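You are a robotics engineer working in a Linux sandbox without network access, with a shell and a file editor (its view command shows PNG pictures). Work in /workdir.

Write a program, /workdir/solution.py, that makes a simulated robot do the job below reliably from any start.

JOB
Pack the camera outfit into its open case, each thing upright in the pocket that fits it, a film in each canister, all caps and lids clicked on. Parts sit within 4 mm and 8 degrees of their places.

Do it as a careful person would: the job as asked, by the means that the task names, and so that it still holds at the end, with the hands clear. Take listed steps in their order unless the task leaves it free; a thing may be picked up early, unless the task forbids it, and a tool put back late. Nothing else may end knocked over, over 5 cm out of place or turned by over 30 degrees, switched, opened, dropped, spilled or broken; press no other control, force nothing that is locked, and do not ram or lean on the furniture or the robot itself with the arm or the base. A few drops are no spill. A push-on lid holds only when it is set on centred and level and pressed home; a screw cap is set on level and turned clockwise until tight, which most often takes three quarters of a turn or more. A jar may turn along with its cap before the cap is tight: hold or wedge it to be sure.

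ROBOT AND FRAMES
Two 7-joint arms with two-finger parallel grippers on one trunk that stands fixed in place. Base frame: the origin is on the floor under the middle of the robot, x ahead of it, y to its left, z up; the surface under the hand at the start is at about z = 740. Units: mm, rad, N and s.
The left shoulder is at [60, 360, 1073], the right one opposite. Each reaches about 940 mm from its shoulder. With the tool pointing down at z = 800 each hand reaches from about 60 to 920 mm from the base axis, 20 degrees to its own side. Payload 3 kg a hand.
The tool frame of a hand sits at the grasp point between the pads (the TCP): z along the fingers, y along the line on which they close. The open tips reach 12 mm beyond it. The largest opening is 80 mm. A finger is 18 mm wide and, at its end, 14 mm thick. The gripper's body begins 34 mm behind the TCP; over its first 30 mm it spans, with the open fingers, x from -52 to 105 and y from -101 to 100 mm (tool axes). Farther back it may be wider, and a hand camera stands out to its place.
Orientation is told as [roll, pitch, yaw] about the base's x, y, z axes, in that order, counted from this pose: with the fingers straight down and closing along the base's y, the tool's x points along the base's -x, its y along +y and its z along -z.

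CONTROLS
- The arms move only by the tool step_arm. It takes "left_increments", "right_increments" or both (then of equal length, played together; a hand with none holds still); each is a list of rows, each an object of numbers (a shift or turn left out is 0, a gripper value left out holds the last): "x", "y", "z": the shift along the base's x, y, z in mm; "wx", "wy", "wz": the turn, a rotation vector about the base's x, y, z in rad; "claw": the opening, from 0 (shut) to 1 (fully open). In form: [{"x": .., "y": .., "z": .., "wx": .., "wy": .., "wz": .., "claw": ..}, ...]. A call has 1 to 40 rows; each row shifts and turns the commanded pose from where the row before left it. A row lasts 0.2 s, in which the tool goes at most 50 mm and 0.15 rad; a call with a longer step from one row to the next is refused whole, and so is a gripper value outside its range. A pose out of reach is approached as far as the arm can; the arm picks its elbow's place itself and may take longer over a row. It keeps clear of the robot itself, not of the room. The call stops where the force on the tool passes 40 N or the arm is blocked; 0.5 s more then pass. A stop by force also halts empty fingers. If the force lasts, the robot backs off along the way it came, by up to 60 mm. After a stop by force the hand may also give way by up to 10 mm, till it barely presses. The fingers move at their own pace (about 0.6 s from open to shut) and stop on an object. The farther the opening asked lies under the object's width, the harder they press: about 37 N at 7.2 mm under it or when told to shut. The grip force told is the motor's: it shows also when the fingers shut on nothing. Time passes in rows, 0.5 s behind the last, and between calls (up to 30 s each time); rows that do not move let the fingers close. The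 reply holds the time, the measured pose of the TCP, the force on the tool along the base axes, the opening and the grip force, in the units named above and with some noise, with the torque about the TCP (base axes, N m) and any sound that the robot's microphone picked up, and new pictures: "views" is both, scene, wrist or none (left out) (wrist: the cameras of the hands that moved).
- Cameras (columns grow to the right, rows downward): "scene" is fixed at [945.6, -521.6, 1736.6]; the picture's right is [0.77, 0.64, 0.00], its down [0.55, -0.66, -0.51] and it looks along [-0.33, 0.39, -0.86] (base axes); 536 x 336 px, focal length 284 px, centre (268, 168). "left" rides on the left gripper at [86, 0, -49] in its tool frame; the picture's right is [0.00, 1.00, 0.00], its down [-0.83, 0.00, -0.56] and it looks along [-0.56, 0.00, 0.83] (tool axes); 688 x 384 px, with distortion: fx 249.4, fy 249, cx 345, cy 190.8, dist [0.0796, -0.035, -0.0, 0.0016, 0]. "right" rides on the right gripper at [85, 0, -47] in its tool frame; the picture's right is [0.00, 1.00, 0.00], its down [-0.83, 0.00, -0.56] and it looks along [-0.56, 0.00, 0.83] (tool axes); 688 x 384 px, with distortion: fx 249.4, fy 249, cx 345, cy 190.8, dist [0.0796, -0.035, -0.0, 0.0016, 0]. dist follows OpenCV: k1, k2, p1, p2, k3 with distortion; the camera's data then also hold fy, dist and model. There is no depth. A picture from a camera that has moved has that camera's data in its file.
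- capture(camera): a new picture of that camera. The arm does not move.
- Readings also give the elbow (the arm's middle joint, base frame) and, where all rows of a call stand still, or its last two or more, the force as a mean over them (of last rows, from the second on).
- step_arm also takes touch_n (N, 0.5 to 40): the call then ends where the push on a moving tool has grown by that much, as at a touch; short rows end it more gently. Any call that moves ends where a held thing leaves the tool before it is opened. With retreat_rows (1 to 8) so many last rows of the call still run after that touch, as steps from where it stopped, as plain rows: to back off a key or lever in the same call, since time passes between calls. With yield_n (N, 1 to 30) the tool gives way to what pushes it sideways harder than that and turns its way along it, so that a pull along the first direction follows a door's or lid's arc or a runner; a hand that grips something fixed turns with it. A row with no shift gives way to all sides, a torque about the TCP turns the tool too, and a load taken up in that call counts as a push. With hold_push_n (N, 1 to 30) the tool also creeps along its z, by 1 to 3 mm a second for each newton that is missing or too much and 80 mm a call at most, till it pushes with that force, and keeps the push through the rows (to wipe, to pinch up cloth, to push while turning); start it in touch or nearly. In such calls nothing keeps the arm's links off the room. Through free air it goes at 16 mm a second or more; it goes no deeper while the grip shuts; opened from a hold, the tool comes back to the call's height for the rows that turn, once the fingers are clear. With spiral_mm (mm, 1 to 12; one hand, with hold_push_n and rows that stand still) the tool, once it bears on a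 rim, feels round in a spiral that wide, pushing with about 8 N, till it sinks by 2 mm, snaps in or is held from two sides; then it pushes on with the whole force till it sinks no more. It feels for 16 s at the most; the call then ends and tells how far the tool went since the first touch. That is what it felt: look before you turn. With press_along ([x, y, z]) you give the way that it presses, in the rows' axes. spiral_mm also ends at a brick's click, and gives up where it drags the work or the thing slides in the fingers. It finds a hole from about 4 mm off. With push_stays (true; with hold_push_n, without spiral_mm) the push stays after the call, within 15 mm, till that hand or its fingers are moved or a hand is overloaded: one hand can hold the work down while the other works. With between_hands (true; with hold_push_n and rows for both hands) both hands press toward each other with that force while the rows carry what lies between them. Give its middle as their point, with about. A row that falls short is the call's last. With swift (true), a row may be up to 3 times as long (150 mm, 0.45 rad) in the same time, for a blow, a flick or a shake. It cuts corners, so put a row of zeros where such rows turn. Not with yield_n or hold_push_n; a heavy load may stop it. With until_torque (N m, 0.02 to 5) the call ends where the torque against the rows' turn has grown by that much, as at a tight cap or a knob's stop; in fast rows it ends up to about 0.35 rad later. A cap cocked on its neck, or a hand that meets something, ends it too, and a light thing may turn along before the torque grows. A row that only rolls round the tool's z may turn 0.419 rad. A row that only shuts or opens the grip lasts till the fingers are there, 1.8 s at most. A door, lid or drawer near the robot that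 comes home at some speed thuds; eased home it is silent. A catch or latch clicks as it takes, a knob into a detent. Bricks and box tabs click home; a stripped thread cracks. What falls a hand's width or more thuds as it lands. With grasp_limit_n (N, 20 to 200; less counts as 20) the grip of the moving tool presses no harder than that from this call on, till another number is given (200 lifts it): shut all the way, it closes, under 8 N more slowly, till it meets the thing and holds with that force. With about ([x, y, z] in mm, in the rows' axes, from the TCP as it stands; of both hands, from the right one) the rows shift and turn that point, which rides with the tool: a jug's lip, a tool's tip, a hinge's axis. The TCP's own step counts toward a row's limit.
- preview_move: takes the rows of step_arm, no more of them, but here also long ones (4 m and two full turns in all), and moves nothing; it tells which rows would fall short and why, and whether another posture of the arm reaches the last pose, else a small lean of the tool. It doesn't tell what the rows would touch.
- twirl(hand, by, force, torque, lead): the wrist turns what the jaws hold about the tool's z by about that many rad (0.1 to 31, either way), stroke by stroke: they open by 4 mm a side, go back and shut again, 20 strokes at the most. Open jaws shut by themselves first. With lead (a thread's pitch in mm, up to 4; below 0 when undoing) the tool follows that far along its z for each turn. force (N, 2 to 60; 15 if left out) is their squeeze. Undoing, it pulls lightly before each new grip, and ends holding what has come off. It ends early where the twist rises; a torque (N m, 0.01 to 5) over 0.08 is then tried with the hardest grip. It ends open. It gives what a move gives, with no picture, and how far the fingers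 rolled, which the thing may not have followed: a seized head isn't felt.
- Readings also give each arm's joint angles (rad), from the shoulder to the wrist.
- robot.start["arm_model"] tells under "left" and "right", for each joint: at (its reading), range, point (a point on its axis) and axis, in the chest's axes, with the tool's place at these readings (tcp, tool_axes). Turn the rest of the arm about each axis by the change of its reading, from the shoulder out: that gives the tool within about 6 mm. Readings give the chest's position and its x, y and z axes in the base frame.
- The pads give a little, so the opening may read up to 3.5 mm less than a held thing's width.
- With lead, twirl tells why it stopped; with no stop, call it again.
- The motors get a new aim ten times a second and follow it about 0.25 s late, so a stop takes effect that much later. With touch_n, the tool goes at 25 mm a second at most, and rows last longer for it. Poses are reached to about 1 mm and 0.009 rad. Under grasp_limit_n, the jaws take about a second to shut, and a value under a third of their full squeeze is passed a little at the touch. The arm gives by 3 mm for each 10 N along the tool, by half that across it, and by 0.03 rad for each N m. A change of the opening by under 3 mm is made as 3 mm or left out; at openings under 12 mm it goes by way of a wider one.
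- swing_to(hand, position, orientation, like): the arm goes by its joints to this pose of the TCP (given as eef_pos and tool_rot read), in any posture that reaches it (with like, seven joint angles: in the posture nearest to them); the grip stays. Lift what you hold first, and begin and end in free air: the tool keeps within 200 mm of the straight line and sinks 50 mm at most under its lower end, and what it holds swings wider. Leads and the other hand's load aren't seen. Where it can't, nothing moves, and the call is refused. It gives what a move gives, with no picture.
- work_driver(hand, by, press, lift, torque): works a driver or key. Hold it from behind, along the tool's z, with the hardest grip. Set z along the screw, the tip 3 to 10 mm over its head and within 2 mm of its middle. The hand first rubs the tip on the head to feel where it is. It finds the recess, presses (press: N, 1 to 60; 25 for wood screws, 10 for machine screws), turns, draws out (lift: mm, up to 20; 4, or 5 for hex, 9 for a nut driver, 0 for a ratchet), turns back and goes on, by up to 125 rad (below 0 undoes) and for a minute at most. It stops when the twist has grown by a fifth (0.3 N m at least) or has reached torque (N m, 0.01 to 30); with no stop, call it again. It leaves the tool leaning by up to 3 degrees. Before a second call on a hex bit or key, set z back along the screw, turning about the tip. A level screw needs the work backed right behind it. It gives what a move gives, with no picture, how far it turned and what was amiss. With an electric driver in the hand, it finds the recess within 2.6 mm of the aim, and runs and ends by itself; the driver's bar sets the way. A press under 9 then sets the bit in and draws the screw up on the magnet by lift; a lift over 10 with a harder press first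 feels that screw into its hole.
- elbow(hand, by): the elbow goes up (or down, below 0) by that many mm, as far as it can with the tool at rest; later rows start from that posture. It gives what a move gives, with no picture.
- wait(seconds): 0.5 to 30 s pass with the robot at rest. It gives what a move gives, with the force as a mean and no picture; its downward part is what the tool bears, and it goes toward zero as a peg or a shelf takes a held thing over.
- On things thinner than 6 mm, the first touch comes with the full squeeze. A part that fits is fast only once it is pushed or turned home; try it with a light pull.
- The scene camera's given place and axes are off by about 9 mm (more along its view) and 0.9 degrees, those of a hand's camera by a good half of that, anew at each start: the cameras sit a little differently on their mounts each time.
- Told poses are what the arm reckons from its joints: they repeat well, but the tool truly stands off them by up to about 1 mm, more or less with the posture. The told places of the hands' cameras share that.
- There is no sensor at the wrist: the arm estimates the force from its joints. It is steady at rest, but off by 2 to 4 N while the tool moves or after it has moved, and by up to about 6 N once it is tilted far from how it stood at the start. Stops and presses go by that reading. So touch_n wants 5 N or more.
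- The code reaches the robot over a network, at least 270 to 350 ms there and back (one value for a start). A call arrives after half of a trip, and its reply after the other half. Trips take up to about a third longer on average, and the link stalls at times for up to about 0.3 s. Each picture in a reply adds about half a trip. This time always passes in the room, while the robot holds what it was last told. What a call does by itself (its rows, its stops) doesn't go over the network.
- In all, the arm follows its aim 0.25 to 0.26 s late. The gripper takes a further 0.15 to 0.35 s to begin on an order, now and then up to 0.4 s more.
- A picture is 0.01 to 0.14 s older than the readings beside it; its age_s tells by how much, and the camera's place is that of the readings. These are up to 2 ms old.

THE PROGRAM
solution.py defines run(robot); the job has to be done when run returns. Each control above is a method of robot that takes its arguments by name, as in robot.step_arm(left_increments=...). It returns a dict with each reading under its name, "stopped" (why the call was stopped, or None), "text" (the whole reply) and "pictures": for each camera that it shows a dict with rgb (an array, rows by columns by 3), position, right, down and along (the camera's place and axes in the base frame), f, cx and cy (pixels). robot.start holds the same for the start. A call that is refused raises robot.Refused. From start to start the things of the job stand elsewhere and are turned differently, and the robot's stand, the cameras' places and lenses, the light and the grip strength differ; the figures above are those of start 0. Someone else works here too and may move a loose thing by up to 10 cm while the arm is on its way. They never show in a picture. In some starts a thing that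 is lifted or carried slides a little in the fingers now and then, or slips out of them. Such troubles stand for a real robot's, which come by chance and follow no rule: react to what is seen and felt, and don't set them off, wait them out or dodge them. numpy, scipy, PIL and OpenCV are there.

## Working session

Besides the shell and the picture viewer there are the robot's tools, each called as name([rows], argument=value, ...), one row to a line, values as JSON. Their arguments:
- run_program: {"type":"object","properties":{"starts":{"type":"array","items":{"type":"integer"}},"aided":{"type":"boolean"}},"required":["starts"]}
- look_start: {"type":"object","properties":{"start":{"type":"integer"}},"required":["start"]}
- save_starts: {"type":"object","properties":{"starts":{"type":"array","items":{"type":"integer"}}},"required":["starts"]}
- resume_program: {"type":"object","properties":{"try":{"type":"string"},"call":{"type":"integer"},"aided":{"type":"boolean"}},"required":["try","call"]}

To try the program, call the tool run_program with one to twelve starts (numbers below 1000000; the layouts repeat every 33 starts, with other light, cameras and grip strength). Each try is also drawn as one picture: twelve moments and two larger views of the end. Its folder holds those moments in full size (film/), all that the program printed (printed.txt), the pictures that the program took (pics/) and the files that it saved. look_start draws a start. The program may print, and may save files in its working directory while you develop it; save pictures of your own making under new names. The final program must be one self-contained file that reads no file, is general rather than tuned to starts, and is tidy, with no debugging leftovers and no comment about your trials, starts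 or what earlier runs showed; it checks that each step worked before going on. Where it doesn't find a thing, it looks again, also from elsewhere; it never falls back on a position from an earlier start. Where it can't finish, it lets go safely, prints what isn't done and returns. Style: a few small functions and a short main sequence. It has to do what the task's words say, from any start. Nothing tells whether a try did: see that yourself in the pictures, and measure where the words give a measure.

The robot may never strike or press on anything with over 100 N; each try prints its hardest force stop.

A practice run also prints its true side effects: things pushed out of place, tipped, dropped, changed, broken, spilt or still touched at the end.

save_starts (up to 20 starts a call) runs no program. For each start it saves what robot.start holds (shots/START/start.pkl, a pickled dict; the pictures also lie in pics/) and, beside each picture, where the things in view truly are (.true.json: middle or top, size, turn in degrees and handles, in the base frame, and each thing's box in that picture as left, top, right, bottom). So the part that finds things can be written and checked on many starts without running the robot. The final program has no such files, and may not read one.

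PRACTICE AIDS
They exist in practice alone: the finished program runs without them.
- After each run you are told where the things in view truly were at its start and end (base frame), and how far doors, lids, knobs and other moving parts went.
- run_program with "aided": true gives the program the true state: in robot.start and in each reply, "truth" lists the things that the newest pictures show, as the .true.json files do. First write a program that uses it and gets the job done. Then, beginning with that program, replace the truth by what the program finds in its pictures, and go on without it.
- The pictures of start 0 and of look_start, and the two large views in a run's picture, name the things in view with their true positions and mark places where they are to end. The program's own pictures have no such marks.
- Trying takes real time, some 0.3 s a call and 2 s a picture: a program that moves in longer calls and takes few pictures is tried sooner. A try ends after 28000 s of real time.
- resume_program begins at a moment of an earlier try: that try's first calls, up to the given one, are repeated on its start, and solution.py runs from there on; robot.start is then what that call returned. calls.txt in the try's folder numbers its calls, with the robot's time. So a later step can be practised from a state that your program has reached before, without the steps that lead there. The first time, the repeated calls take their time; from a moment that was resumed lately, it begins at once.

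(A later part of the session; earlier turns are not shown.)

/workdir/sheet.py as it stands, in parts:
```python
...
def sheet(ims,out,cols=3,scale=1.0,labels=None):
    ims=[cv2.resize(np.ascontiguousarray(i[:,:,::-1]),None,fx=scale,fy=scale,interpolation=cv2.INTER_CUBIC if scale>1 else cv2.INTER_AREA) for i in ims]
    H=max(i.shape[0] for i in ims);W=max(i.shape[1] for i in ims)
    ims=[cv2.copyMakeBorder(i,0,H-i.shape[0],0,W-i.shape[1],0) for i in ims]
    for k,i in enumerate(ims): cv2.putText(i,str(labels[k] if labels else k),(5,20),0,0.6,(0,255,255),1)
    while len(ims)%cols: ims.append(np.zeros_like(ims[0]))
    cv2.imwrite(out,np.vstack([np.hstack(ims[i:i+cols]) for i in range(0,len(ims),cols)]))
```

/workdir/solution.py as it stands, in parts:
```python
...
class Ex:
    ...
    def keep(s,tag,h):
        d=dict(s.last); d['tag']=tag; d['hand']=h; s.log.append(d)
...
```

```bash
cd /workdir && ls && cat solution.py && cat exlib.py && cat geo.py
```

```text
ba.py
cases.pkl
cases.py
exlib.py
geo.py
mont.py
pics
reach.py
rect.py
runs
sheet.py
shots
solution.py
start0
survey.py
view
x_a.npy
import numpy as np, pickle, time
from scipy.spatial.transform import Rotation as Rot
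R0=np.diag([-1.,1,-1])
def rpy(r,p,y): return Rot.from_euler('xyz',[r,p,y]).as_matrix()@R0
class Ex:
    def __init__(s,robot):
        s.r=robot; s.last=robot.start; s.log=[]
    def pose(s,h): return np.array(s.last[h+'_eef_pos']), rpy(*s.last[h+'_tool_rot'])
    def rows(s,h,p,R,step=40,claw=None,pad=0):
        p0,R0_=s.pose(h)
        d=np.array(p,float)-p0; w=Rot.from_matrix(R@R0_.T).as_rotvec()
        n=int(max(1,np.ceil(np.linalg.norm(d)/step),np.ceil(np.linalg.norm(w)/0.14)))
        row=dict(zip(['x','y','z','wx','wy','wz'],map(float,np.r_[d,w]/n)))
        if claw is not None: row['claw']=claw
        return [row]*n+[{'x':0}]*pad
    def go(s,h,p,R,views=None,tag='',step=40,claw=None,pad=0,**k):
        a={h+'_increments':s.rows(h,p,R,step,claw,pad)}
        if views: a['views']=views
        s.last=s.r.step_arm(**a,**k)
        q,Q=s.pose(h)
        print(tag,h,'t',s.last['time_s'],'err',(q-p).round(1),np.degrees(Rot.from_matrix(Q@R.T).as_rotvec()).round(2),'F',s.last[h+'_wrist_force'],'w',s.last[h+'_width'],s.last['stopped'])
        s.keep(tag,h)
        return s.last
    def keep(s,tag,h):
        d=dict(s.last); d['tag']=tag; d['hand']=h; s.log.append(d)
    def save(s): pickle.dump(s.log,open('log.pkl','wb'))
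def extra(e):
    t=[l for l in e.last['text'].split('\n') if not any(l.startswith(k) for k in('time_s','left','right','chest','stopped'))]
    if t: print('   TEXT',t)
def call(e,h,rows,tag='',**k):
    e.last=e.r.step_arm(**{h+'_increments':rows},**k); s=e.last
    print(tag,'t',s['time_s'],s[h+'_eef_pos'],s[h+'_tool_rot'],'F',s[h+'_wrist_force'],'M',s[h+'_moment'],'w',s[h+'_width'],s[h+'_finger_force'],(s['stopped'] or '')[:90]); extra(e); e.keep(tag,h)
def tr(e,name):
    print('   TRUE',[(t['centre'],t['tilt'],t['yaw'],t['foot_top_z']) for t in e.last.get('truth',[]) if t['name']==name])
def both(e,rows,tag,**k):
    e.last=e.r.step_arm(left_increments=rows,right_increments=rows,**k); s=e.last
    for h in ('left','right'): print(tag,h,'t',s['time_s'],s[h+'_eef_pos'],s[h+'_tool_rot'],'F',s[h+'_wrist_force'],'M',s[h+'_moment'],'w',s[h+'_width'],s[h+'_finger_force'],(s['stopped'] or '')[:190])
    extra(e); e.keep(tag,'left')
def run(robot):
    e=Ex(robot)
    e.go('left',[500,250,1000],rpy(0,0,0))
    e.go('left',[500,130,1000],rpy(0,-0.97,-1.57))
    for yaw,claw in ((0,1),(1.57,1),(1.57,0.3),(3.1,0.3),(1.57,0),(0,0)):
        e.go('right',[500,-120,930],rpy(0,0,yaw),claw=claw,pad=4)
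        e.last=robot.capture(camera='left'); e.keep('hand','left'); print(e.last.keys())
    e.go('left',[500,330,1000],rpy(0,-0.97,-1.57))
    for yaw,claw in ((0,1),(1.57,1)):
        e.go('right',[560,-200,860],rpy(0,0,yaw),claw=claw,pad=4)
        e.last=robot.capture(camera='left'); e.keep('hand','left')
    e.go('left',[500,330,1000],rpy(0,0,0))
    h='right'
    e.go(h,[700,-400,950],rpy(0,0,3.1)); 
    T=lambda t,yaw:Rot.from_rotvec([0,-t,0]).as_matrix()@rpy(0,0,yaw)
    e.go(h,[850,-470,900],T(.7,3.14),views='both')
    for x in (900,930,940,945,950,955,960):
        e.go(h,[x,-470,790],T(.7,3.14),step=15,pad=3,views='both' if x==945 else None); print(e.last['right_joint angles'],e.last['right_elbow']); extra(e)
    e.go(h,[850,-470,900],T(.7,3.14))
    e.go(h,[700,-400,950],rpy(0,0,1.57)); e.go(h,[600,-400,950],rpy(0,0,0))
    for x in (800,840,850,855,860,865):
        e.go(h,[x,-440,820],T(0,0),step=15,pad=3); print(e.last['right_joint angles'],e.last['right_elbow']); extra(e)
    e.go(h,[656,-187.5,900],rpy(0,0,0),claw=.25); e.go('left',[656,157,900],rpy(0,0,0),claw=.25)
    both(e,[{'z':-26}]*4+[{'z':0}]*2,'down',views='both')
    both(e,[{'claw':0}],'shut')
    both(e,[{'x':-4}]*8+[{'z':0}]*2,'pull',views='both')
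    both(e,[{'y':-3}]*8+[{'z':0}]*2,'side',views='both')
    both(e,[{'y':3}]*8+[{'x':4}]*7+[{'z':0}]*2,'back',views='both')
    both(e,[{'claw':.25}],'open')
    both(e,[{'z':26}]*4+[{'z':0}]*2,'up',views='both')
    e.save()
import numpy as np, pickle, time
from scipy.spatial.transform import Rotation as Rot
R0=np.diag([-1.,1,-1])
def rpy(r,p,y): return Rot.from_euler('xyz',[r,p,y]).as_matrix()@R0
class Ex:
    def __init__(s,robot):
        s.r=robot; s.last=robot.start; s.log=[]
    def pose(s,h): return np.array(s.last[h+'_eef_pos']), rpy(*s.last[h+'_tool_rot'])
    def rows(s,h,p,R,step=40,claw=None,pad=0):
        p0,R0_=s.pose(h)
        d=np.array(p,float)-p0; w=Rot.from_matrix(R@R0_.T).as_rotvec()
        n=int(max(1,np.ceil(np.linalg.norm(d)/step),np.ceil(np.linalg.norm(w)/0.14)))
        row=dict(zip(['x','y','z','wx','wy','wz'],map(float,np.r_[d,w]/n)))
        if claw is not None: row['claw']=claw
        return [row]*n+[{'x':0}]*pad
    def go(s,h,p,R,views=None,tag='',step=40,claw=None,pad=0,**k):
        a={h+'_increments':s.rows(h,p,R,step,claw,pad)}
        if views: a['views']=views
        s.last=s.r.step_arm(**a,**k)
        q,Q=s.pose(h)
        print(tag,h,'t',s.last['time_s'],'err',(q-p).round(1),np.degrees(Rot.from_matrix(Q@R.T).as_rotvec()).round(2),'F',s.last[h+'_wrist_force'],'w',s.last[h+'_width'],s.last['stopped'])
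        s.keep(tag,h)
        return s.last
    def keep(s,tag,h):
        d=dict(s.last); d['tag']=tag; d['hand']=h; s.log.append(d)
    def save(s): pickle.dump(s.log,open('log.pkl','wb'))
def extra(e):
    t=[l for l in e.last['text'].split('\n') if not any(l.startswith(k) for k in('time_s','left','right','chest','stopped'))]
    if t: print('   TEXT',t)
def call(e,h,rows,tag='',**k):
    e.last=e.r.step_arm(**{h+'_increments':rows},**k); s=e.last
    print(tag,'t',s['time_s'],s[h+'_eef_pos'],s[h+'_tool_rot'],'F',s[h+'_wrist_force'],'M',s[h+'_moment'],'w',s[h+'_width'],s[h+'_finger_force'],(s['stopped'] or '')[:90]); extra(e); e.keep(tag,h)
def tr(e,name):
    print('   TRUE',[(t['centre'],t['tilt'],t['yaw'],t['foot_top_z']) for t in e.last.get('truth',[]) if t['name']==name])
import numpy as np, cv2, pickle, json
def camR(p): return np.array([p['right'],p['down'],p['along']],float).T
def project(p,X,R=None,t=None):
    R=camR(p) if R is None else R; t=np.array(p['position']) if t is None else t
    c=(np.asarray(X,float)-t)@R
    x=c[...,0]/c[...,2]; y=c[...,1]/c[...,2]
    if 'dist' in p:
        k1,k2,p1,p2,k3=p['dist']; r2=x*x+y*y; g=1+k1*r2+k2*r2*r2+k3*r2**3
        x,y=x*g+2*p1*x*y+p2*(r2+2*x*x), y*g+p1*(r2+2*y*y)+2*p2*x*y
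    return np.stack([p['f']*x+p['cx'],p.get('fy',p['f'])*y+p['cy']],-1)
def rays(p,uv):
    K=np.array([[p['f'],0,p['cx']],[0,p.get('fy',p['f']),p['cy']],[0,0,1]])
    n=cv2.undistortPointsIter(np.asarray(uv,float).reshape(-1,1,2),K,np.array(p.get('dist',[0]*5),float),None,None,(3,50,1e-9)).reshape(-1,2)
    return np.c_[n,np.ones(len(n))]@camR(p).T
def onz(p,uv,z):
    d=rays(p,uv); t=np.array(p['position'])
    return t+d*((z-t[2])/d[:,2])[:,None]
def ortho(p,z,x0,x1,y0,y1,s=1.0):
    # picture rows: x decreasing (far side on top), cols: y decreasing
    xs=np.arange(x1,x0,-s); ys=np.arange(y1,y0,-s)
    X,Y=np.meshgrid(xs,ys,indexing='ij')
    P=np.stack([X,Y,np.full_like(X,z)],-1)
    uv=project(p,P).astype(np.float32)
    return cv2.remap(p['rgb'],uv[...,0],uv[...,1],cv2.INTER_CUBIC)
def truth(s):
    th={}
    for c in ['scene','left','right']:
        for t in json.load(open(f'shots/{s}/pics/000_{c}.true.json'))['things']:
            th[(t['name'],tuple(t['centre']))]=t
    return list(th.values())
def start(s): return pickle.load(open(f'shots/{s}/start.pkl','rb'))
```

```bash
cd /workdir && cat ba.py && cat cases.py && cat sheet.py && cat rect.py
```

```text
from geo import *
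from exlib import rpy
from sheet import sheet
from scipy.optimize import least_squares
from scipy.spatial.transform import Rotation as Rot
from scipy import ndimage as ndi
import sys
L=pickle.load(open('runs/004_start0/log.pkl','rb'))
views=[d for d in L if d['tag']=='case']
# geometry parameters
names=['z','ch','camx0','camx1','camy0','camy1','nx','ny0','ny1','mx0','mx1','my0','my1','fx0','fx1','fy0','fy1']
g0=[773,1.5,697,732,0,134,685,26,83,587,641,110,134,593,635,42,77]
circ=[(706,-61,30.5),(705,-153,27.5),(613,-3,18),(613,-56,18),(613,-108,18),(612,-164,24)]
x0=np.r_[np.zeros(12),g0,np.ravel(circ),0,np.zeros(10)].astype(float)
def model(x):
    g=dict(zip(names,x[12:29])); z=g['z']; C=x[29:47].reshape(6,3); yaw=x[47]
    P=[];N=[];kind=[]
    def poly(pts):
        pts=np.array(pts)
        for a,b,n in zip(pts,np.roll(pts,-1,0),cnt[len(kindp)]):
            t=(np.arange(n)+1.0)/(n+1); d=(b-a)/np.linalg.norm(b-a)
            for u in t: P.append([*(a+(b-a)*u),z]); N.append([d[1],-d[0],0]); kind.append(0)
        kindp.append(1)
    kindp=[]; cnt=[[8,26,8,7,2,11,2,4],[11,4,11,4],[9,7,9,7]]
    poly([(g['camx0'],g['camy0']),(g['camx1'],g['camy0']),(g['camx1'],g['camy1']),(g['camx0'],g['camy1']),(g['camx0'],g['ny1']),(g['nx'],g['ny1']),(g['nx'],g['ny0']),(g['camx0'],g['ny0'])])
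    for k in 'mf': poly([(g[k+'x0'],g[k+'y0']),(g[k+'x1'],g[k+'y0']),(g[k+'x1'],g[k+'y1']),(g[k+'x0'],g[k+'y1'])])
    for cx,cy,r in C:
        for a in np.arange(32)*np.pi/16: P.append([cx+r*np.cos(a),cy+r*np.sin(a),z-g['ch']]); N.append([np.cos(a),np.sin(a),0]); kind.append(1)
    P=np.array(P);N=np.array(N);Rz=Rot.from_rotvec([0,0,yaw]).as_matrix();c=np.array([660,0,0])
    return (P-c)@Rz.T+c,N@Rz.T,np.array(kind)
def cam(d,x):
    h=d['hand'];k=0 if h=='left' else 6;p=dict(d['pictures'][h]);R=camR(p)
    i=x[48:53] if h=='left' else x[53:58]
    p['f']+=i[0];p['fy']+=i[0];p['cx']+=i[1];p['cy']+=i[2];p['dist']=p['dist']+np.array([i[3],i[4],0,0,0])*0.01
    return p,R@Rot.from_rotvec(x[k+3:k+6]*0.01).as_matrix(),p['position']+R@x[k:k+3]
def match(d,x,rad):
    p,R,t=cam(d,x);P,N,kind=model(x)
    T=np.cross([0,0,1],N);uv=project(p,P,R,t);tt=project(p,P+T*.5,R,t)-uv;nn=project(p,P+N*.5,R,t)-uv
    n=np.c_[tt[:,1],-tt[:,0]];n/=np.linalg.norm(n,axis=1)[:,None];n*=np.sign((n*nn).sum(1))[:,None]
    c=(P-t)@R
    ok=(c[:,2]>20)&(np.hypot(c[:,0],c[:,1])/c[:,2]<1.45)&(uv[:,0]>8)&(uv[:,0]<680)&(uv[:,1]>6)&(uv[:,1]<378)
    ok&=~((uv[:,1]>260)&(np.abs(uv[:,0]-345)>70))
    if 'gr' not in d:
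        im=np.log(p['rgb'][:,:,2].astype(np.float32)+12); d['gr']=cv2.GaussianBlur(im,(0,0),0.7)
        im=p['rgb'][:,:,2].astype(np.float32)/60; d['gr']=cv2.GaussianBlur(im,(0,0),0.7)
    s=np.arange(-rad,rad+.01,.25)
    q=(uv[:,None]+n[:,None]*s[None,:,None])
    prof=ndi.map_coordinates(d['gr'],[q[...,1],q[...,0]],order=3,mode='nearest')
    gr=np.gradient(prof,axis=1)*4;j=gr[:,1:-1].argmax(1)+1;i=np.arange(len(j))
    a,b,c_=gr[i,j-1],gr[i,j],gr[i,j+1];off=np.clip(.5*(a-c_)/np.minimum(a-2*b+c_,-1e-9),-1,1)
    ok&=(b>0.03)&(j>1)&(j<len(s)-2)
    # round rims: only where the chamfer's lower edge is what is seen
    v=t-P;v/=np.linalg.norm(v,axis=1)[:,None]
    ok&=(kind==0)|((v*N).sum(1)<v[:,2]*0.7)
    return ok,uv+n*(s[j]+off*.25)[:,None],n
def res(x,M):
    P,_,_=model(x);out=[]
    for d,(ok,q,n) in zip(views,M):
        p,R,t=cam(d,x);out.append(((project(p,P[ok],R,t)-q[ok])*n[ok]).sum(1))
    return out
def solve(x,free,rad,fs):
    M=[match(d,x,rad) for d in views]
    def f(y):
        z=x.copy();z[free]=y;return np.concatenate(res(z,M))
    r=least_squares(f,x[free],loss='cauchy',f_scale=fs,max_nfev=12);x=x.copy();x[free]=r.x
    print(rad,len(r.fun),np.median(np.abs(r.fun)).round(3),x[:13].round(2))
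    return x,M
if __name__=='__main__':
    x=x0.copy(); np.set_printoptions(suppress=True,linewidth=160)
    for rad in (14,12,9,7): x,M=solve(x,np.arange(13),rad,rad/4)
    for rad in (6,5,4,3,2.5): x,M=solve(x,np.arange(48),rad,rad/6)
    print(dict(zip(names,x[12:29].round(2))),x[29:47].reshape(6,3).round(2),x[47])
    print([np.median(np.abs(r)).round(2) for r in res(x,M)])
    np.save('x_a.npy',x)
    for rad in (3,2.5): x,M=solve(x,np.arange(58),rad,rad/6)
    print(dict(zip(names,x[12:29].round(2))),x[29:47].reshape(6,3).round(2),x[47],x[48:].round(2))
    print([np.median(np.abs(r)).round(2) for r in res(x,M)])
    ims=[]
    for d,(ok,q,n) in list(zip(views,M))[::3]:
        p,R,t=cam(d,x);im=p['rgb'].copy();uv=project(p,model(x)[0],R,t)
        for a in uv[ok]: cv2.circle(im,tuple(np.round(a).astype(int)),1,(255,0,0),-1)
        ims.append(im)
    sheet(ims,'view/a.png',scale=.9)
from geo import *
ROUND=[(44,-36,30),(44,-125,27),(-48,18,17.5),(-48,-32,17.5),(-48,-82,17.5),(-48,-136,23.5)]
RECT=[(50,88,18,65),(26,76,6,28),(-48,140,27,12),(-48,80,21,17)]
def templ(yaw,sc,s=2.):
    xs=np.arange(88,-88.1,-s);ys=np.arange(164,-164.1,-s);X,Y=np.meshgrid(xs,ys,indexing='ij')
    c,n=np.cos(yaw),np.sin(yaw);x=(c*X+n*Y)/sc;y=(-n*X+c*Y)/sc
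    m=np.ones_like(X)
    for a,b,r in ROUND: m[np.hypot(x-a,y-b)<r]=0
    for a,b,u,v in RECT: m[(abs(x-a)<u)&(abs(y-b)<v)]=0
    return cv2.GaussianBlur(m.astype(np.float32),(0,0),1)
out={}
for s in range(33):
    d=start(s);r=[]
    for c in ('left','right','scene'):
        im=ortho(d['pictures'][c],780,400,950,-500,500,2.)[:,:,2].astype(np.float32)
        best=max(((lambda m:(m[1],m[3],yaw,sc))(cv2.minMaxLoc(cv2.matchTemplate(im,templ(yaw,sc),cv2.TM_CCOEFF_NORMED))) for yaw in np.radians(np.arange(-8,9,2)) for sc in (.96,.98,1,1.02,1.04)))
        x,y=950-2*best[1][1]-88,500-2*best[1][0]-164
        p=d['pictures'][c]['position'];x=p[0]+(x-p[0])/best[3];y=p[1]+(y-p[1])/best[3]
        r.append((round(best[0],2),round(x),round(y),round(np.degrees(best[2])),best[3]))
    print(s,r); b=max(r[:2]); out[s]=b[1:4]
pickle.dump(out,open('cases.pkl','wb'))
import sys,pickle,numpy as np,cv2
def sheet(ims,out,cols=3,scale=1.0,labels=None):
    ims=[cv2.resize(np.ascontiguousarray(i[:,:,::-1]),None,fx=scale,fy=scale,interpolation=cv2.INTER_CUBIC if scale>1 else cv2.INTER_AREA) for i in ims]
    H=max(i.shape[0] for i in ims);W=max(i.shape[1] for i in ims)
    ims=[cv2.copyMakeBorder(i,0,H-i.shape[0],0,W-i.shape[1],0) for i in ims]
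    for k,i in enumerate(ims): cv2.putText(i,str(labels[k] if labels else k),(5,20),0,0.6,(0,255,255),1)
    while len(ims)%cols: ims.append(np.zeros_like(ims[0]))
    cv2.imwrite(out,np.vstack([np.hstack(ims[i:i+cols]) for i in range(0,len(ims),cols)]))
from ba import *
x=np.load('x_a.npy')
def plane(i,o,u,v,ur,vr,s=0.25,gain=1.5,grid=10):
    d=L[i];p,R,t=cam(d,x)
    us=np.arange(ur[0],ur[1],s);vs=np.arange(vr[1],vr[0],-s)
    U,V=np.meshgrid(us,vs);P=np.array(o,float)+U[...,None]*np.array(u,float)+V[...,None]*np.array(v,float)
    uv=project(p,P,R,t).astype(np.float32);c=(P-t)@R
    im=cv2.remap(p['rgb'],uv[...,0],uv[...,1],cv2.INTER_CUBIC)
    im[(c[...,2]<1)|(np.hypot(c[...,0],c[...,1])>1.5*c[...,2])]=0
    im=np.clip(im*gain,0,255).astype(np.uint8)
    for a in np.arange(np.ceil(ur[0]/grid)*grid,ur[1],grid):
        for b in np.arange(np.ceil(vr[0]/grid)*grid,vr[1],grid):
            cv2.circle(im,(int(round((a-ur[0])/s)),int(round((vr[1]-b)/s))),1,(255,0,255) if a and b else (255,255,0),-1)
    return im
def tri(obs):
    A=np.zeros((3,3));b=np.zeros(3);ls=[]
    for i,uv in obs:
        p,R,t=cam(L[i],x);q=dict(p);q['right'],q['down'],q['along']=R.T
        d=rays(q,[uv])[0];d/=np.linalg.norm(d);M=np.eye(3)-np.outer(d,d);A+=M;b+=M@t;ls.append((M,t))
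    X=np.linalg.solve(A,b);return X.round(1),[np.linalg.norm(M@(X-t)).round(1) for M,t in ls]
```

```bash
cd /workdir && python - <<'E'
s=open('solution.py').read()
s=s.replace("e.last=robot.capture(camera='left'); e.keep('hand','left'); print(e.last.keys())","cap(e,'left')").replace("e.last=robot.capture(camera='left'); e.keep('hand','left')","cap(e,'left')")
s=s.replace("def run(robot):","""def cap(e,c):
    d=e.r.capture(camera=c); e.last=dict(e.last); e.last['pictures']=d['pictures']; e.keep('hand',c)
def run(robot):""")
open('solution.py','w').write(s)
E
tail -40 solution.py
```

```text
    print(tag,'t',s['time_s'],s[h+'_eef_pos'],s[h+'_tool_rot'],'F',s[h+'_wrist_force'],'M',s[h+'_moment'],'w',s[h+'_width'],s[h+'_finger_force'],(s['stopped'] or '')[:90]); extra(e); e.keep(tag,h)
def tr(e,name):
    print('   TRUE',[(t['centre'],t['tilt'],t['yaw'],t['foot_top_z']) for t in e.last.get('truth',[]) if t['name']==name])
def both(e,rows,tag,**k):
    e.last=e.r.step_arm(left_increments=rows,right_increments=rows,**k); s=e.last
    for h in ('left','right'): print(tag,h,'t',s['time_s'],s[h+'_eef_pos'],s[h+'_tool_rot'],'F',s[h+'_wrist_force'],'M',s[h+'_moment'],'w',s[h+'_width'],s[h+'_finger_force'],(s['stopped'] or '')[:190])
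    extra(e); e.keep(tag,'left')
def cap(e,c):
    d=e.r.capture(camera=c); e.last=dict(e.last); e.last['pictures']=d['pictures']; e.keep('hand',c)
def run(robot):
    e=Ex(robot)
    e.go('left',[500,250,1000],rpy(0,0,0))
    e.go('left',[500,130,1000],rpy(0,-0.97,-1.57))
    for yaw,claw in ((0,1),(1.57,1),(1.57,0.3),(3.1,0.3),(1.57,0),(0,0)):
        e.go('right',[500,-120,930],rpy(0,0,yaw),claw=claw,pad=4)
        cap(e,'left')
    e.go('left',[500,330,1000],rpy(0,-0.97,-1.57))
    for yaw,claw in ((0,1),(1.57,1)):
        e.go('right',[560,-200,860],rpy(0,0,yaw),claw=claw,pad=4)
        cap(e,'left')
    e.go('left',[500,330,1000],rpy(0,0,0))
    h='right'
    e.go(h,[700,-400,950],rpy(0,0,3.1)); 
    T=lambda t,yaw:Rot.from_rotvec([0,-t,0]).as_matrix()@rpy(0,0,yaw)
    e.go(h,[850,-470,900],T(.7,3.14),views='both')
    for x in (900,930,940,945,950,955,960):
        e.go(h,[x,-470,790],T(.7,3.14),step=15,pad=3,views='both' if x==945 else None); print(e.last['right_joint angles'],e.last['right_elbow']); extra(e)
    e.go(h,[850,-470,900],T(.7,3.14))
    e.go(h,[700,-400,950],rpy(0,0,1.57)); e.go(h,[600,-400,950],rpy(0,0,0))
    for x in (800,840,850,855,860,865):
        e.go(h,[x,-440,820],T(0,0),step=15,pad=3); print(e.last['right_joint angles'],e.last['right_elbow']); extra(e)
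    e.go(h,[656,-187.5,900],rpy(0,0,0),claw=.25); e.go('left',[656,157,900],rpy(0,0,0),claw=.25)
    both(e,[{'z':-26}]*4+[{'z':0}]*2,'down',views='both')
    both(e,[{'claw':0}],'shut')
    both(e,[{'x':-4}]*8+[{'z':0}]*2,'pull',views='both')
    both(e,[{'y':-3}]*8+[{'z':0}]*2,'side',views='both')
    both(e,[{'y':3}]*8+[{'x':4}]*7+[{'z':0}]*2,'back',views='both')
    both(e,[{'claw':.25}],'open')
    both(e,[{'z':26}]*4+[{'z':0}]*2,'up',views='both')
    e.save()
```

run_program(starts=[0], aided=true)

```text
start 0: the program ran to its end; ended at 108 s after 47 calls; force stops 0; side effects: none; picture: runs/009_start0/film.png
truly, at the start (base frame, mm): film camera middle [574.0, 295.0, 783.0], turned 81.0 degrees; light meter middle [832.0, 178.0, 776.0], turned 89.0 degrees; flash unit middle [707.0, 277.0, 781.0], turned 169.0 degrees; short lens middle [428.0, 434.0, 762.0], turned 89.0 degrees; medium lens middle [679.0, 447.0, 770.0], turned -86.0 degrees; long lens middle [352.0, 264.0, 784.0], turned -75.0 degrees; film canister middle [949.0, -346.0, 766.0], turned 102.0 degrees; film roll middle [734.0, -278.0, 763.0], turned -74.0 degrees; film canister middle [843.0, -228.0, 766.0], turned 138.0 degrees; film roll middle [656.0, -502.0, 763.0], turned -86.0 degrees; film canister middle [679.0, -417.0, 766.0], turned -1.0 degrees; film roll middle [583.0, -321.0, 763.0], turned 85.0 degrees; small lens cap middle [760.0, -509.0, 746.0], turned 171.0 degrees; medium lens cap middle [592.0, -256.0, 746.0], turned -144.0 degrees; large lens cap middle [456.0, -496.0, 746.0], turned -157.0 degrees; canister lid middle [448.0, -359.0, 745.0], turned 87.0 degrees
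truly, at the end (base frame, mm): film camera middle [574.0, 295.0, 783.0], turned 81.0 degrees; light meter middle [832.0, 178.0, 776.0], turned 89.0 degrees; flash unit middle [707.0, 277.0, 781.0], turned 169.0 degrees; short lens middle [428.0, 434.0, 762.0], turned 89.0 degrees; medium lens middle [679.0, 447.0, 770.0], turned -86.0 degrees; long lens middle [352.0, 264.0, 784.0], turned -75.0 degrees; film canister middle [949.0, -346.0, 766.0], turned 102.0 degrees; film roll middle [734.0, -278.0, 763.0], turned -74.0 degrees; film canister middle [843.0, -228.0, 766.0], turned 138.0 degrees; film roll middle [656.0, -502.0, 763.0], turned -86.0 degrees; film canister middle [679.0, -417.0, 766.0], turned -1.0 degrees; film roll middle [583.0, -321.0, 763.0], turned 85.0 degrees; small lens cap middle [760.0, -509.0, 746.0], turned 171.0 degrees; medium lens cap middle [592.0, -256.0, 746.0], turned -144.0 degrees; large lens cap middle [456.0, -496.0, 746.0], turned -157.0 degrees; canister lid middle [448.0, -359.0, 745.0], turned 87.0 degrees
.112, -0.052, 0.96, 0.058, 1.07, -0.127] [379.0, -388.0, 1138.8]
 right t 76.9 err [ 0.8  0.1 -0.1] [0.17 0.   0.  ] F [-0.1, 0.6, -0.2] w 80.0 None
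[-0.077, 1.189, -0.051, 0.817, 0.058, 1.136, -0.12] [382.9, -389.0, 1114.2]
 right t 78.5 err [-1.   0.2 -0.1] [-0.11  0.4   0.  ] F [1.4, -0.5, 0.1] w 80.0 None
[-0.077, 1.232, -0.054, 0.737, 0.052, 1.18, -0.115] [384.0, -388.9, 1099.9]
 right t 80.0 err [ 0.1 -0.2  0.5] [-0.11 -0.29 -0.  ] F [-0.9, -0.1, -0.5] w 80.0 None
[-0.08, 1.283, -0.054, 0.646, 0.052, 1.21, -0.113] [384.9, -390.1, 1084.1]
 right t 81.8 err [-3.4 -0.6 -0.2] [-0.11 -0.11  0.06] F [-1.0, 0.2, -0.3] w 80.0 None
[-0.091, 1.422, -0.04, 0.387, 0.038, 1.328, -0.106] [383.0, -393.2, 1038.0]
 right t 85.6 err [ 1.1  0.3 -0.9] [ 0.23 -0.   -0.06] F [-0.7, -1.6, 0.6] w 20.4 None
 left t 87.8 err [-0.5 -0.7  0.4] [-0.11  0.23 -0.11] F [0.2, -0.5, 0.3] w 20.2 None
down left t 90.6 [655.7, 156.7, 796.7] [-0.004, 0.002, -0.002] F [1.0, -0.8, 0.2] M [0.18, 0.09, -0.12] w 20.2 0.1 
down right t 90.6 [657.1, -187.0, 795.5] [0.004, -0.002, -0.001] F [-1.3, 0.5, 0.4] M [0.09, 0.08, 0.14] w 20.4 0.0 
shut left t 92.6 [655.4, 157.9, 796.6] [-0.002, 0.002, -0.002] F [0.0, 2.4, 1.1] M [0.18, 0.16, 0.02] w 3.8 37.4 
shut right t 92.6 [657.0, -189.2, 795.5] [0.002, 0.0, 0.0] F [-1.9, -3.9, 1.5] M [-0.12, 0.07, 0.22] w 3.8 36.3 
pull left t 95.4 [625.8, 158.6, 795.9] [-0.002, -0.002, -0.004] F [5.0, 4.2, 1.4] M [0.23, 0.25, -0.38] w 3.8 37.5 
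pull right t 95.4 [626.0, -188.4, 793.8] [0.002, -0.002, -0.003] F [3.5, -3.5, -0.2] M [0.21, 0.27, 0.25] w 3.8 36.6 
side left t 98.7 [623.1, 136.5, 794.3] [0.0, 0.007, 0.0] F [-2.5, 6.6, 2.1] M [0.08, 0.37, -0.19] w 3.8 37.0 
side right t 98.7 [624.3, -210.9, 793.8] [0.002, 0.002, 0.002] F [-1.7, -1.0, -0.8] M [-0.1, 0.41, 0.25] w 3.8 37.6 
back left t 103.3 [651.5, 158.5, 792.8] [-0.002, 0.011, -0.002] F [-1.9, 4.0, 0.2] M [0.14, 0.22, 0.01] w 3.8 37.0 
back right t 103.3 [651.7, -188.6, 792.5] [0.002, 0.007, 0.0] F [-2.7, -4.7, -1.8] M [0.09, 0.4, 0.3] w 3.8 37.4 
open left t 105.2 [652.2, 156.8, 796.6] [-0.009, 0.004, -0.002] F [0.8, -1.6, 2.1] M [0.23, -0.07, -0.05] w 19.9 0.1 
open right t 105.2 [652.5, -187.0, 796.5] [0.007, -0.002, 0.0] F [-0.8, -0.1, 0.1] M [0.09, 0.06, 0.01] w 19.9 0.0 
up left t 107.2 [651.5, 157.4, 900.3] [-0.009, 0.004, -0.002] F [0.3, -1.0, -0.1] M [0.15, -0.05, -0.1] w 19.9 0.1 
up right t 107.2 [652.6, -186.6, 899.9] [0.002, 0.002, 0.0] F [-0.6, -1.0, -0.2] M [0.04, 0.05, 0.23] w 19.9 0.0
```

```bash
cd /workdir && head -50 runs/009_start0/printed.txt | cut -c1-200; python - <<'E'
import pickle
from sheet import sheet
L=pickle.load(open('runs/009_start0/log.pkl','rb'))
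ims=[d['pictures']['left']['rgb'] for d in L if d['tag']=='hand']
sheet(ims,'view/a.png',cols=2,scale=1.0)
E
```

```text
 left t 1.5 err [-0.1  0.9 -0.3] [-0.17 -0.11 -0.17] F [-0.6, -2.1, 2.5] w 80.0 None
 left t 4.9 err [-0.2 -0.6  0.1] [ 0.06 -0.06  0.04] F [2.6, 0.5, 2.3] w 80.0 None
 right t 7.7 err [-0.3 -0.5 -0.4] [0. 0. 0.] F [-0.6, -0.2, 0.9] w 80.0 None
 right t 12.2 err [ 0.1 -0.7 -0.5] [-0.11  0.23 -0.17] F [-2.2, -1.3, -0.2] w 80.0 None
 right t 14.4 err [-0.5  0.5 -0.2] [ 0.23 -0.29  0.34] F [-1.7, 0.1, 0.1] w 23.9 None
 right t 18.7 err [0.  0.5 0.1] [-0.11  0.01 -0.34] F [-0.4, 0.4, 0.1] w 23.9 None
 right t 22.9 err [-0.1  0.2  0.2] [-0.4  -0.11  0.17] F [-1.7, 0.2, 1.3] w 0.0 None
 right t 27.4 err [-0.2  0.4  0.4] [ 0.   -0.11  0.  ] F [-1.4, 0.4, -0.1] w 0.0 None
 left t 29.8 err [-0.9 -0.2 -0.2] [0.06 0.03 0.18] F [0.9, -0.6, 2.6] w 80.0 None
 right t 32.2 err [ 0.2 -0.2 -0.2] [ 0.   -0.11  0.06] F [-1.8, -0.6, 1.1] w 80.0 None
 right t 36.7 err [ 0.1 -0.2  0. ] [-0.12 -0.23 -0.17] F [-0.6, 0.1, 0.3] w 80.0 None
 left t 40.6 err [-0.4 -0.1 -0.2] [ 0.11 -0.4  -0.23] F [0.2, -0.8, 3.8] w 80.0 None
 right t 43.6 err [-0.8 -0.1  0.4] [-0.11  0.12  0.29] F [-1.8, -0.4, 0.3] w 80.0 None
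 right t 45.8 err [ 0.2  1.  -0.9] [0.12 0.11 0.01] F [-1.0, 1.6, -0.6] w 80.0 None
 right t 49.1 err [-0.2 -1.   1. ] [ 0.03  0.11 -0.06] F [-0.9, 1.4, -0.4] w 80.0 None
[-0.414, 1.243, 0.356, 1.154, -0.653, 0.126, -2.927] [367.9, -464.2, 1101.9]
 right t 51.1 err [-0.2  0.   0.1] [ 0.03 -0.52  0.05] F [-1.4, 1.3, 0.0] w 80.0 None
[-0.38, 1.391, 0.431, 0.89, -0.613, 0.243, -3.037] [373.8, -448.0, 1056.0]
 right t 52.7 err [-0.2 -0.2 -0.6] [ 0.12  0.4  -0.28] F [-1.4, 1.7, 0.2] w 80.0 None
[-0.347, 1.464, 0.463, 0.742, -0.581, 0.328, -3.091] [375.1, -434.8, 1033.1]
 right t 54.3 err [0.5 0.1 0.3] [-0.28 -0.    0.21] F [-1.6, 1.6, -0.4] w 80.0 None
[-0.323, 1.52, 0.483, 0.634, -0.562, 0.368, -3.145] [375.0, -424.9, 1015.9]
 right t 56.2 err [-0.3  0.9  0.2] [ 0.16 -0.29 -0.24] F [-1.9, 0.9, -0.2] w 80.0 None
[-0.23, 1.6, 0.368, 0.443, -0.316, 0.426, -3.264] [371.9, -403.2, 986.9]
 right t 57.2 err [-5.3  0.8  0.3] [ 0.16 -0.29 -0.18] F [-1.9, 1.0, -0.2] w 80.0 None
[-0.23, 1.6, 0.368, 0.443, -0.318, 0.426, -3.264] [371.9, -403.2, 986.9]
 right t 58.4 err [-10.2   0.3   0.6] [ 0.16 -0.4  -0.24] F [-1.8, 1.4, 0.4] w 80.0 None
[-0.227, 1.585, 0.333, 0.468, -0.274, 0.414, -3.272] [373.0, -403.9, 990.9]
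 right t 61.1 err [1.3 0.8 0.5] [-0.06  0.29  0.16] F [-1.7, 1.6, 0.2] w 80.0 None
 right t 64.5 err [ 0.1  0.1 -0.1] [ 0.    0.11 -0.06] F [-1.5, 0.0, -0.7] w 80.0 None
 right t 68.5 err [ 0.1 -1.4 -0.5] [-0.11  0.17  0.  ] F [-1.4, 0.9, 0.1] w 80.0 None
 right t 73.3 err [0.4 0.3 0.1] [-0.11 -0.29 -0.  ] F [-0.9, -0.8, 0.9] w 80.0 None
[-0.065, 0.925, -0.059, 1.307, 0.058, 0.906, -0.136] [361.0, -384.1, 1196.9]
 right t 75.3 err [-0.2 -0.8  0. ] [0.17 0.   0.  ] F [-0.9, 1.2, -0.4] w 80.0 None
[-0.075, 1.112, -0.052, 0.96, 0.058, 1.07, -0.127] [379.0, -388.0, 1138.8]
 right t 76.9 err [ 0.8  0.1 -0.1] [0.17 0.   0.  ] F [-0.1, 0.6, -0.2] w 80.0 None
[-0.077, 1.189, -0.051, 0.817, 0.058, 1.136, -0.12] [382.9, -389.0, 1114.2]
 right t 78.5 err [-1.   0.2 -0.1] [-0.11  0.4   0.  ] F [1.4, -0.5, 0.1] w 80.0 None
[-0.077, 1.232, -0.054, 0.737, 0.052, 1.18, -0.115] [384.0, -388.9, 1099.9]
 right t 80.0 err [ 0.1 -0.2  0.5] [-0.11 -0.29 -0.  ] F [-0.9, -0.1, -0.5] w 80.0 None
[-0.08, 1.283, -0.054, 0.646, 0.052, 1.21, -0.113] [384.9, -390.1, 1084.1]
 right t 81.8 err [-3.4 -0.6 -0.2] [-0.11 -0.11  0.06] F [-1.0, 0.2, -0.3] w 80.0 None
[-0.091, 1.422, -0.04, 0.387, 0.038, 1.328, -0.106] [383.0, -393.2, 1038.0]
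 right t 85.6 err [ 1.1  0.3 -0.9] [ 0.23 -0.   -0.06] F [-0.7, -1.6, 0.6] w 20.4 None
 left t 87.8 err [-0.5 -0.7  0.4] [-0.11  0.23 -0.11] F [0.2, -0.5, 0.3] w 20.2 None
down left t 90.6 [655.7, 156.7, 796.7] [-0.004, 0.002, -0.002] F [1.0, -0.8, 0.2] M [0.18, 0.09, -0.12] w 20.2 0.1 
down right t 90.6 [657.1, -187.0, 795.5] [0.004, -0.002, -0.001] F [-1.3, 0.5, 0.4] M [0.09, 0.08, 0.14] w 20.4 0.0 
shut left t 92.6 [655.4, 157.9, 796.6] [-0.002, 0.002, -0.002] F [0.0, 2.4, 1.1] M [0.18, 0.16, 0.02] w 3.8 37.4 
shut right t 92.6 [657.0, -189.2, 795.5] [0.002, 0.0, 0.0] F [-1.9, -3.9, 1.5] M [-0.12, 0.07, 0.22] w 3.8 36.3 
pull left t 95.4 [625.8, 158.6, 795.9] [-0.002, -0.002, -0.004] F [5.0, 4.2, 1.4] M [0.23, 0.25, -0.38] w 3.8 37.5 
```

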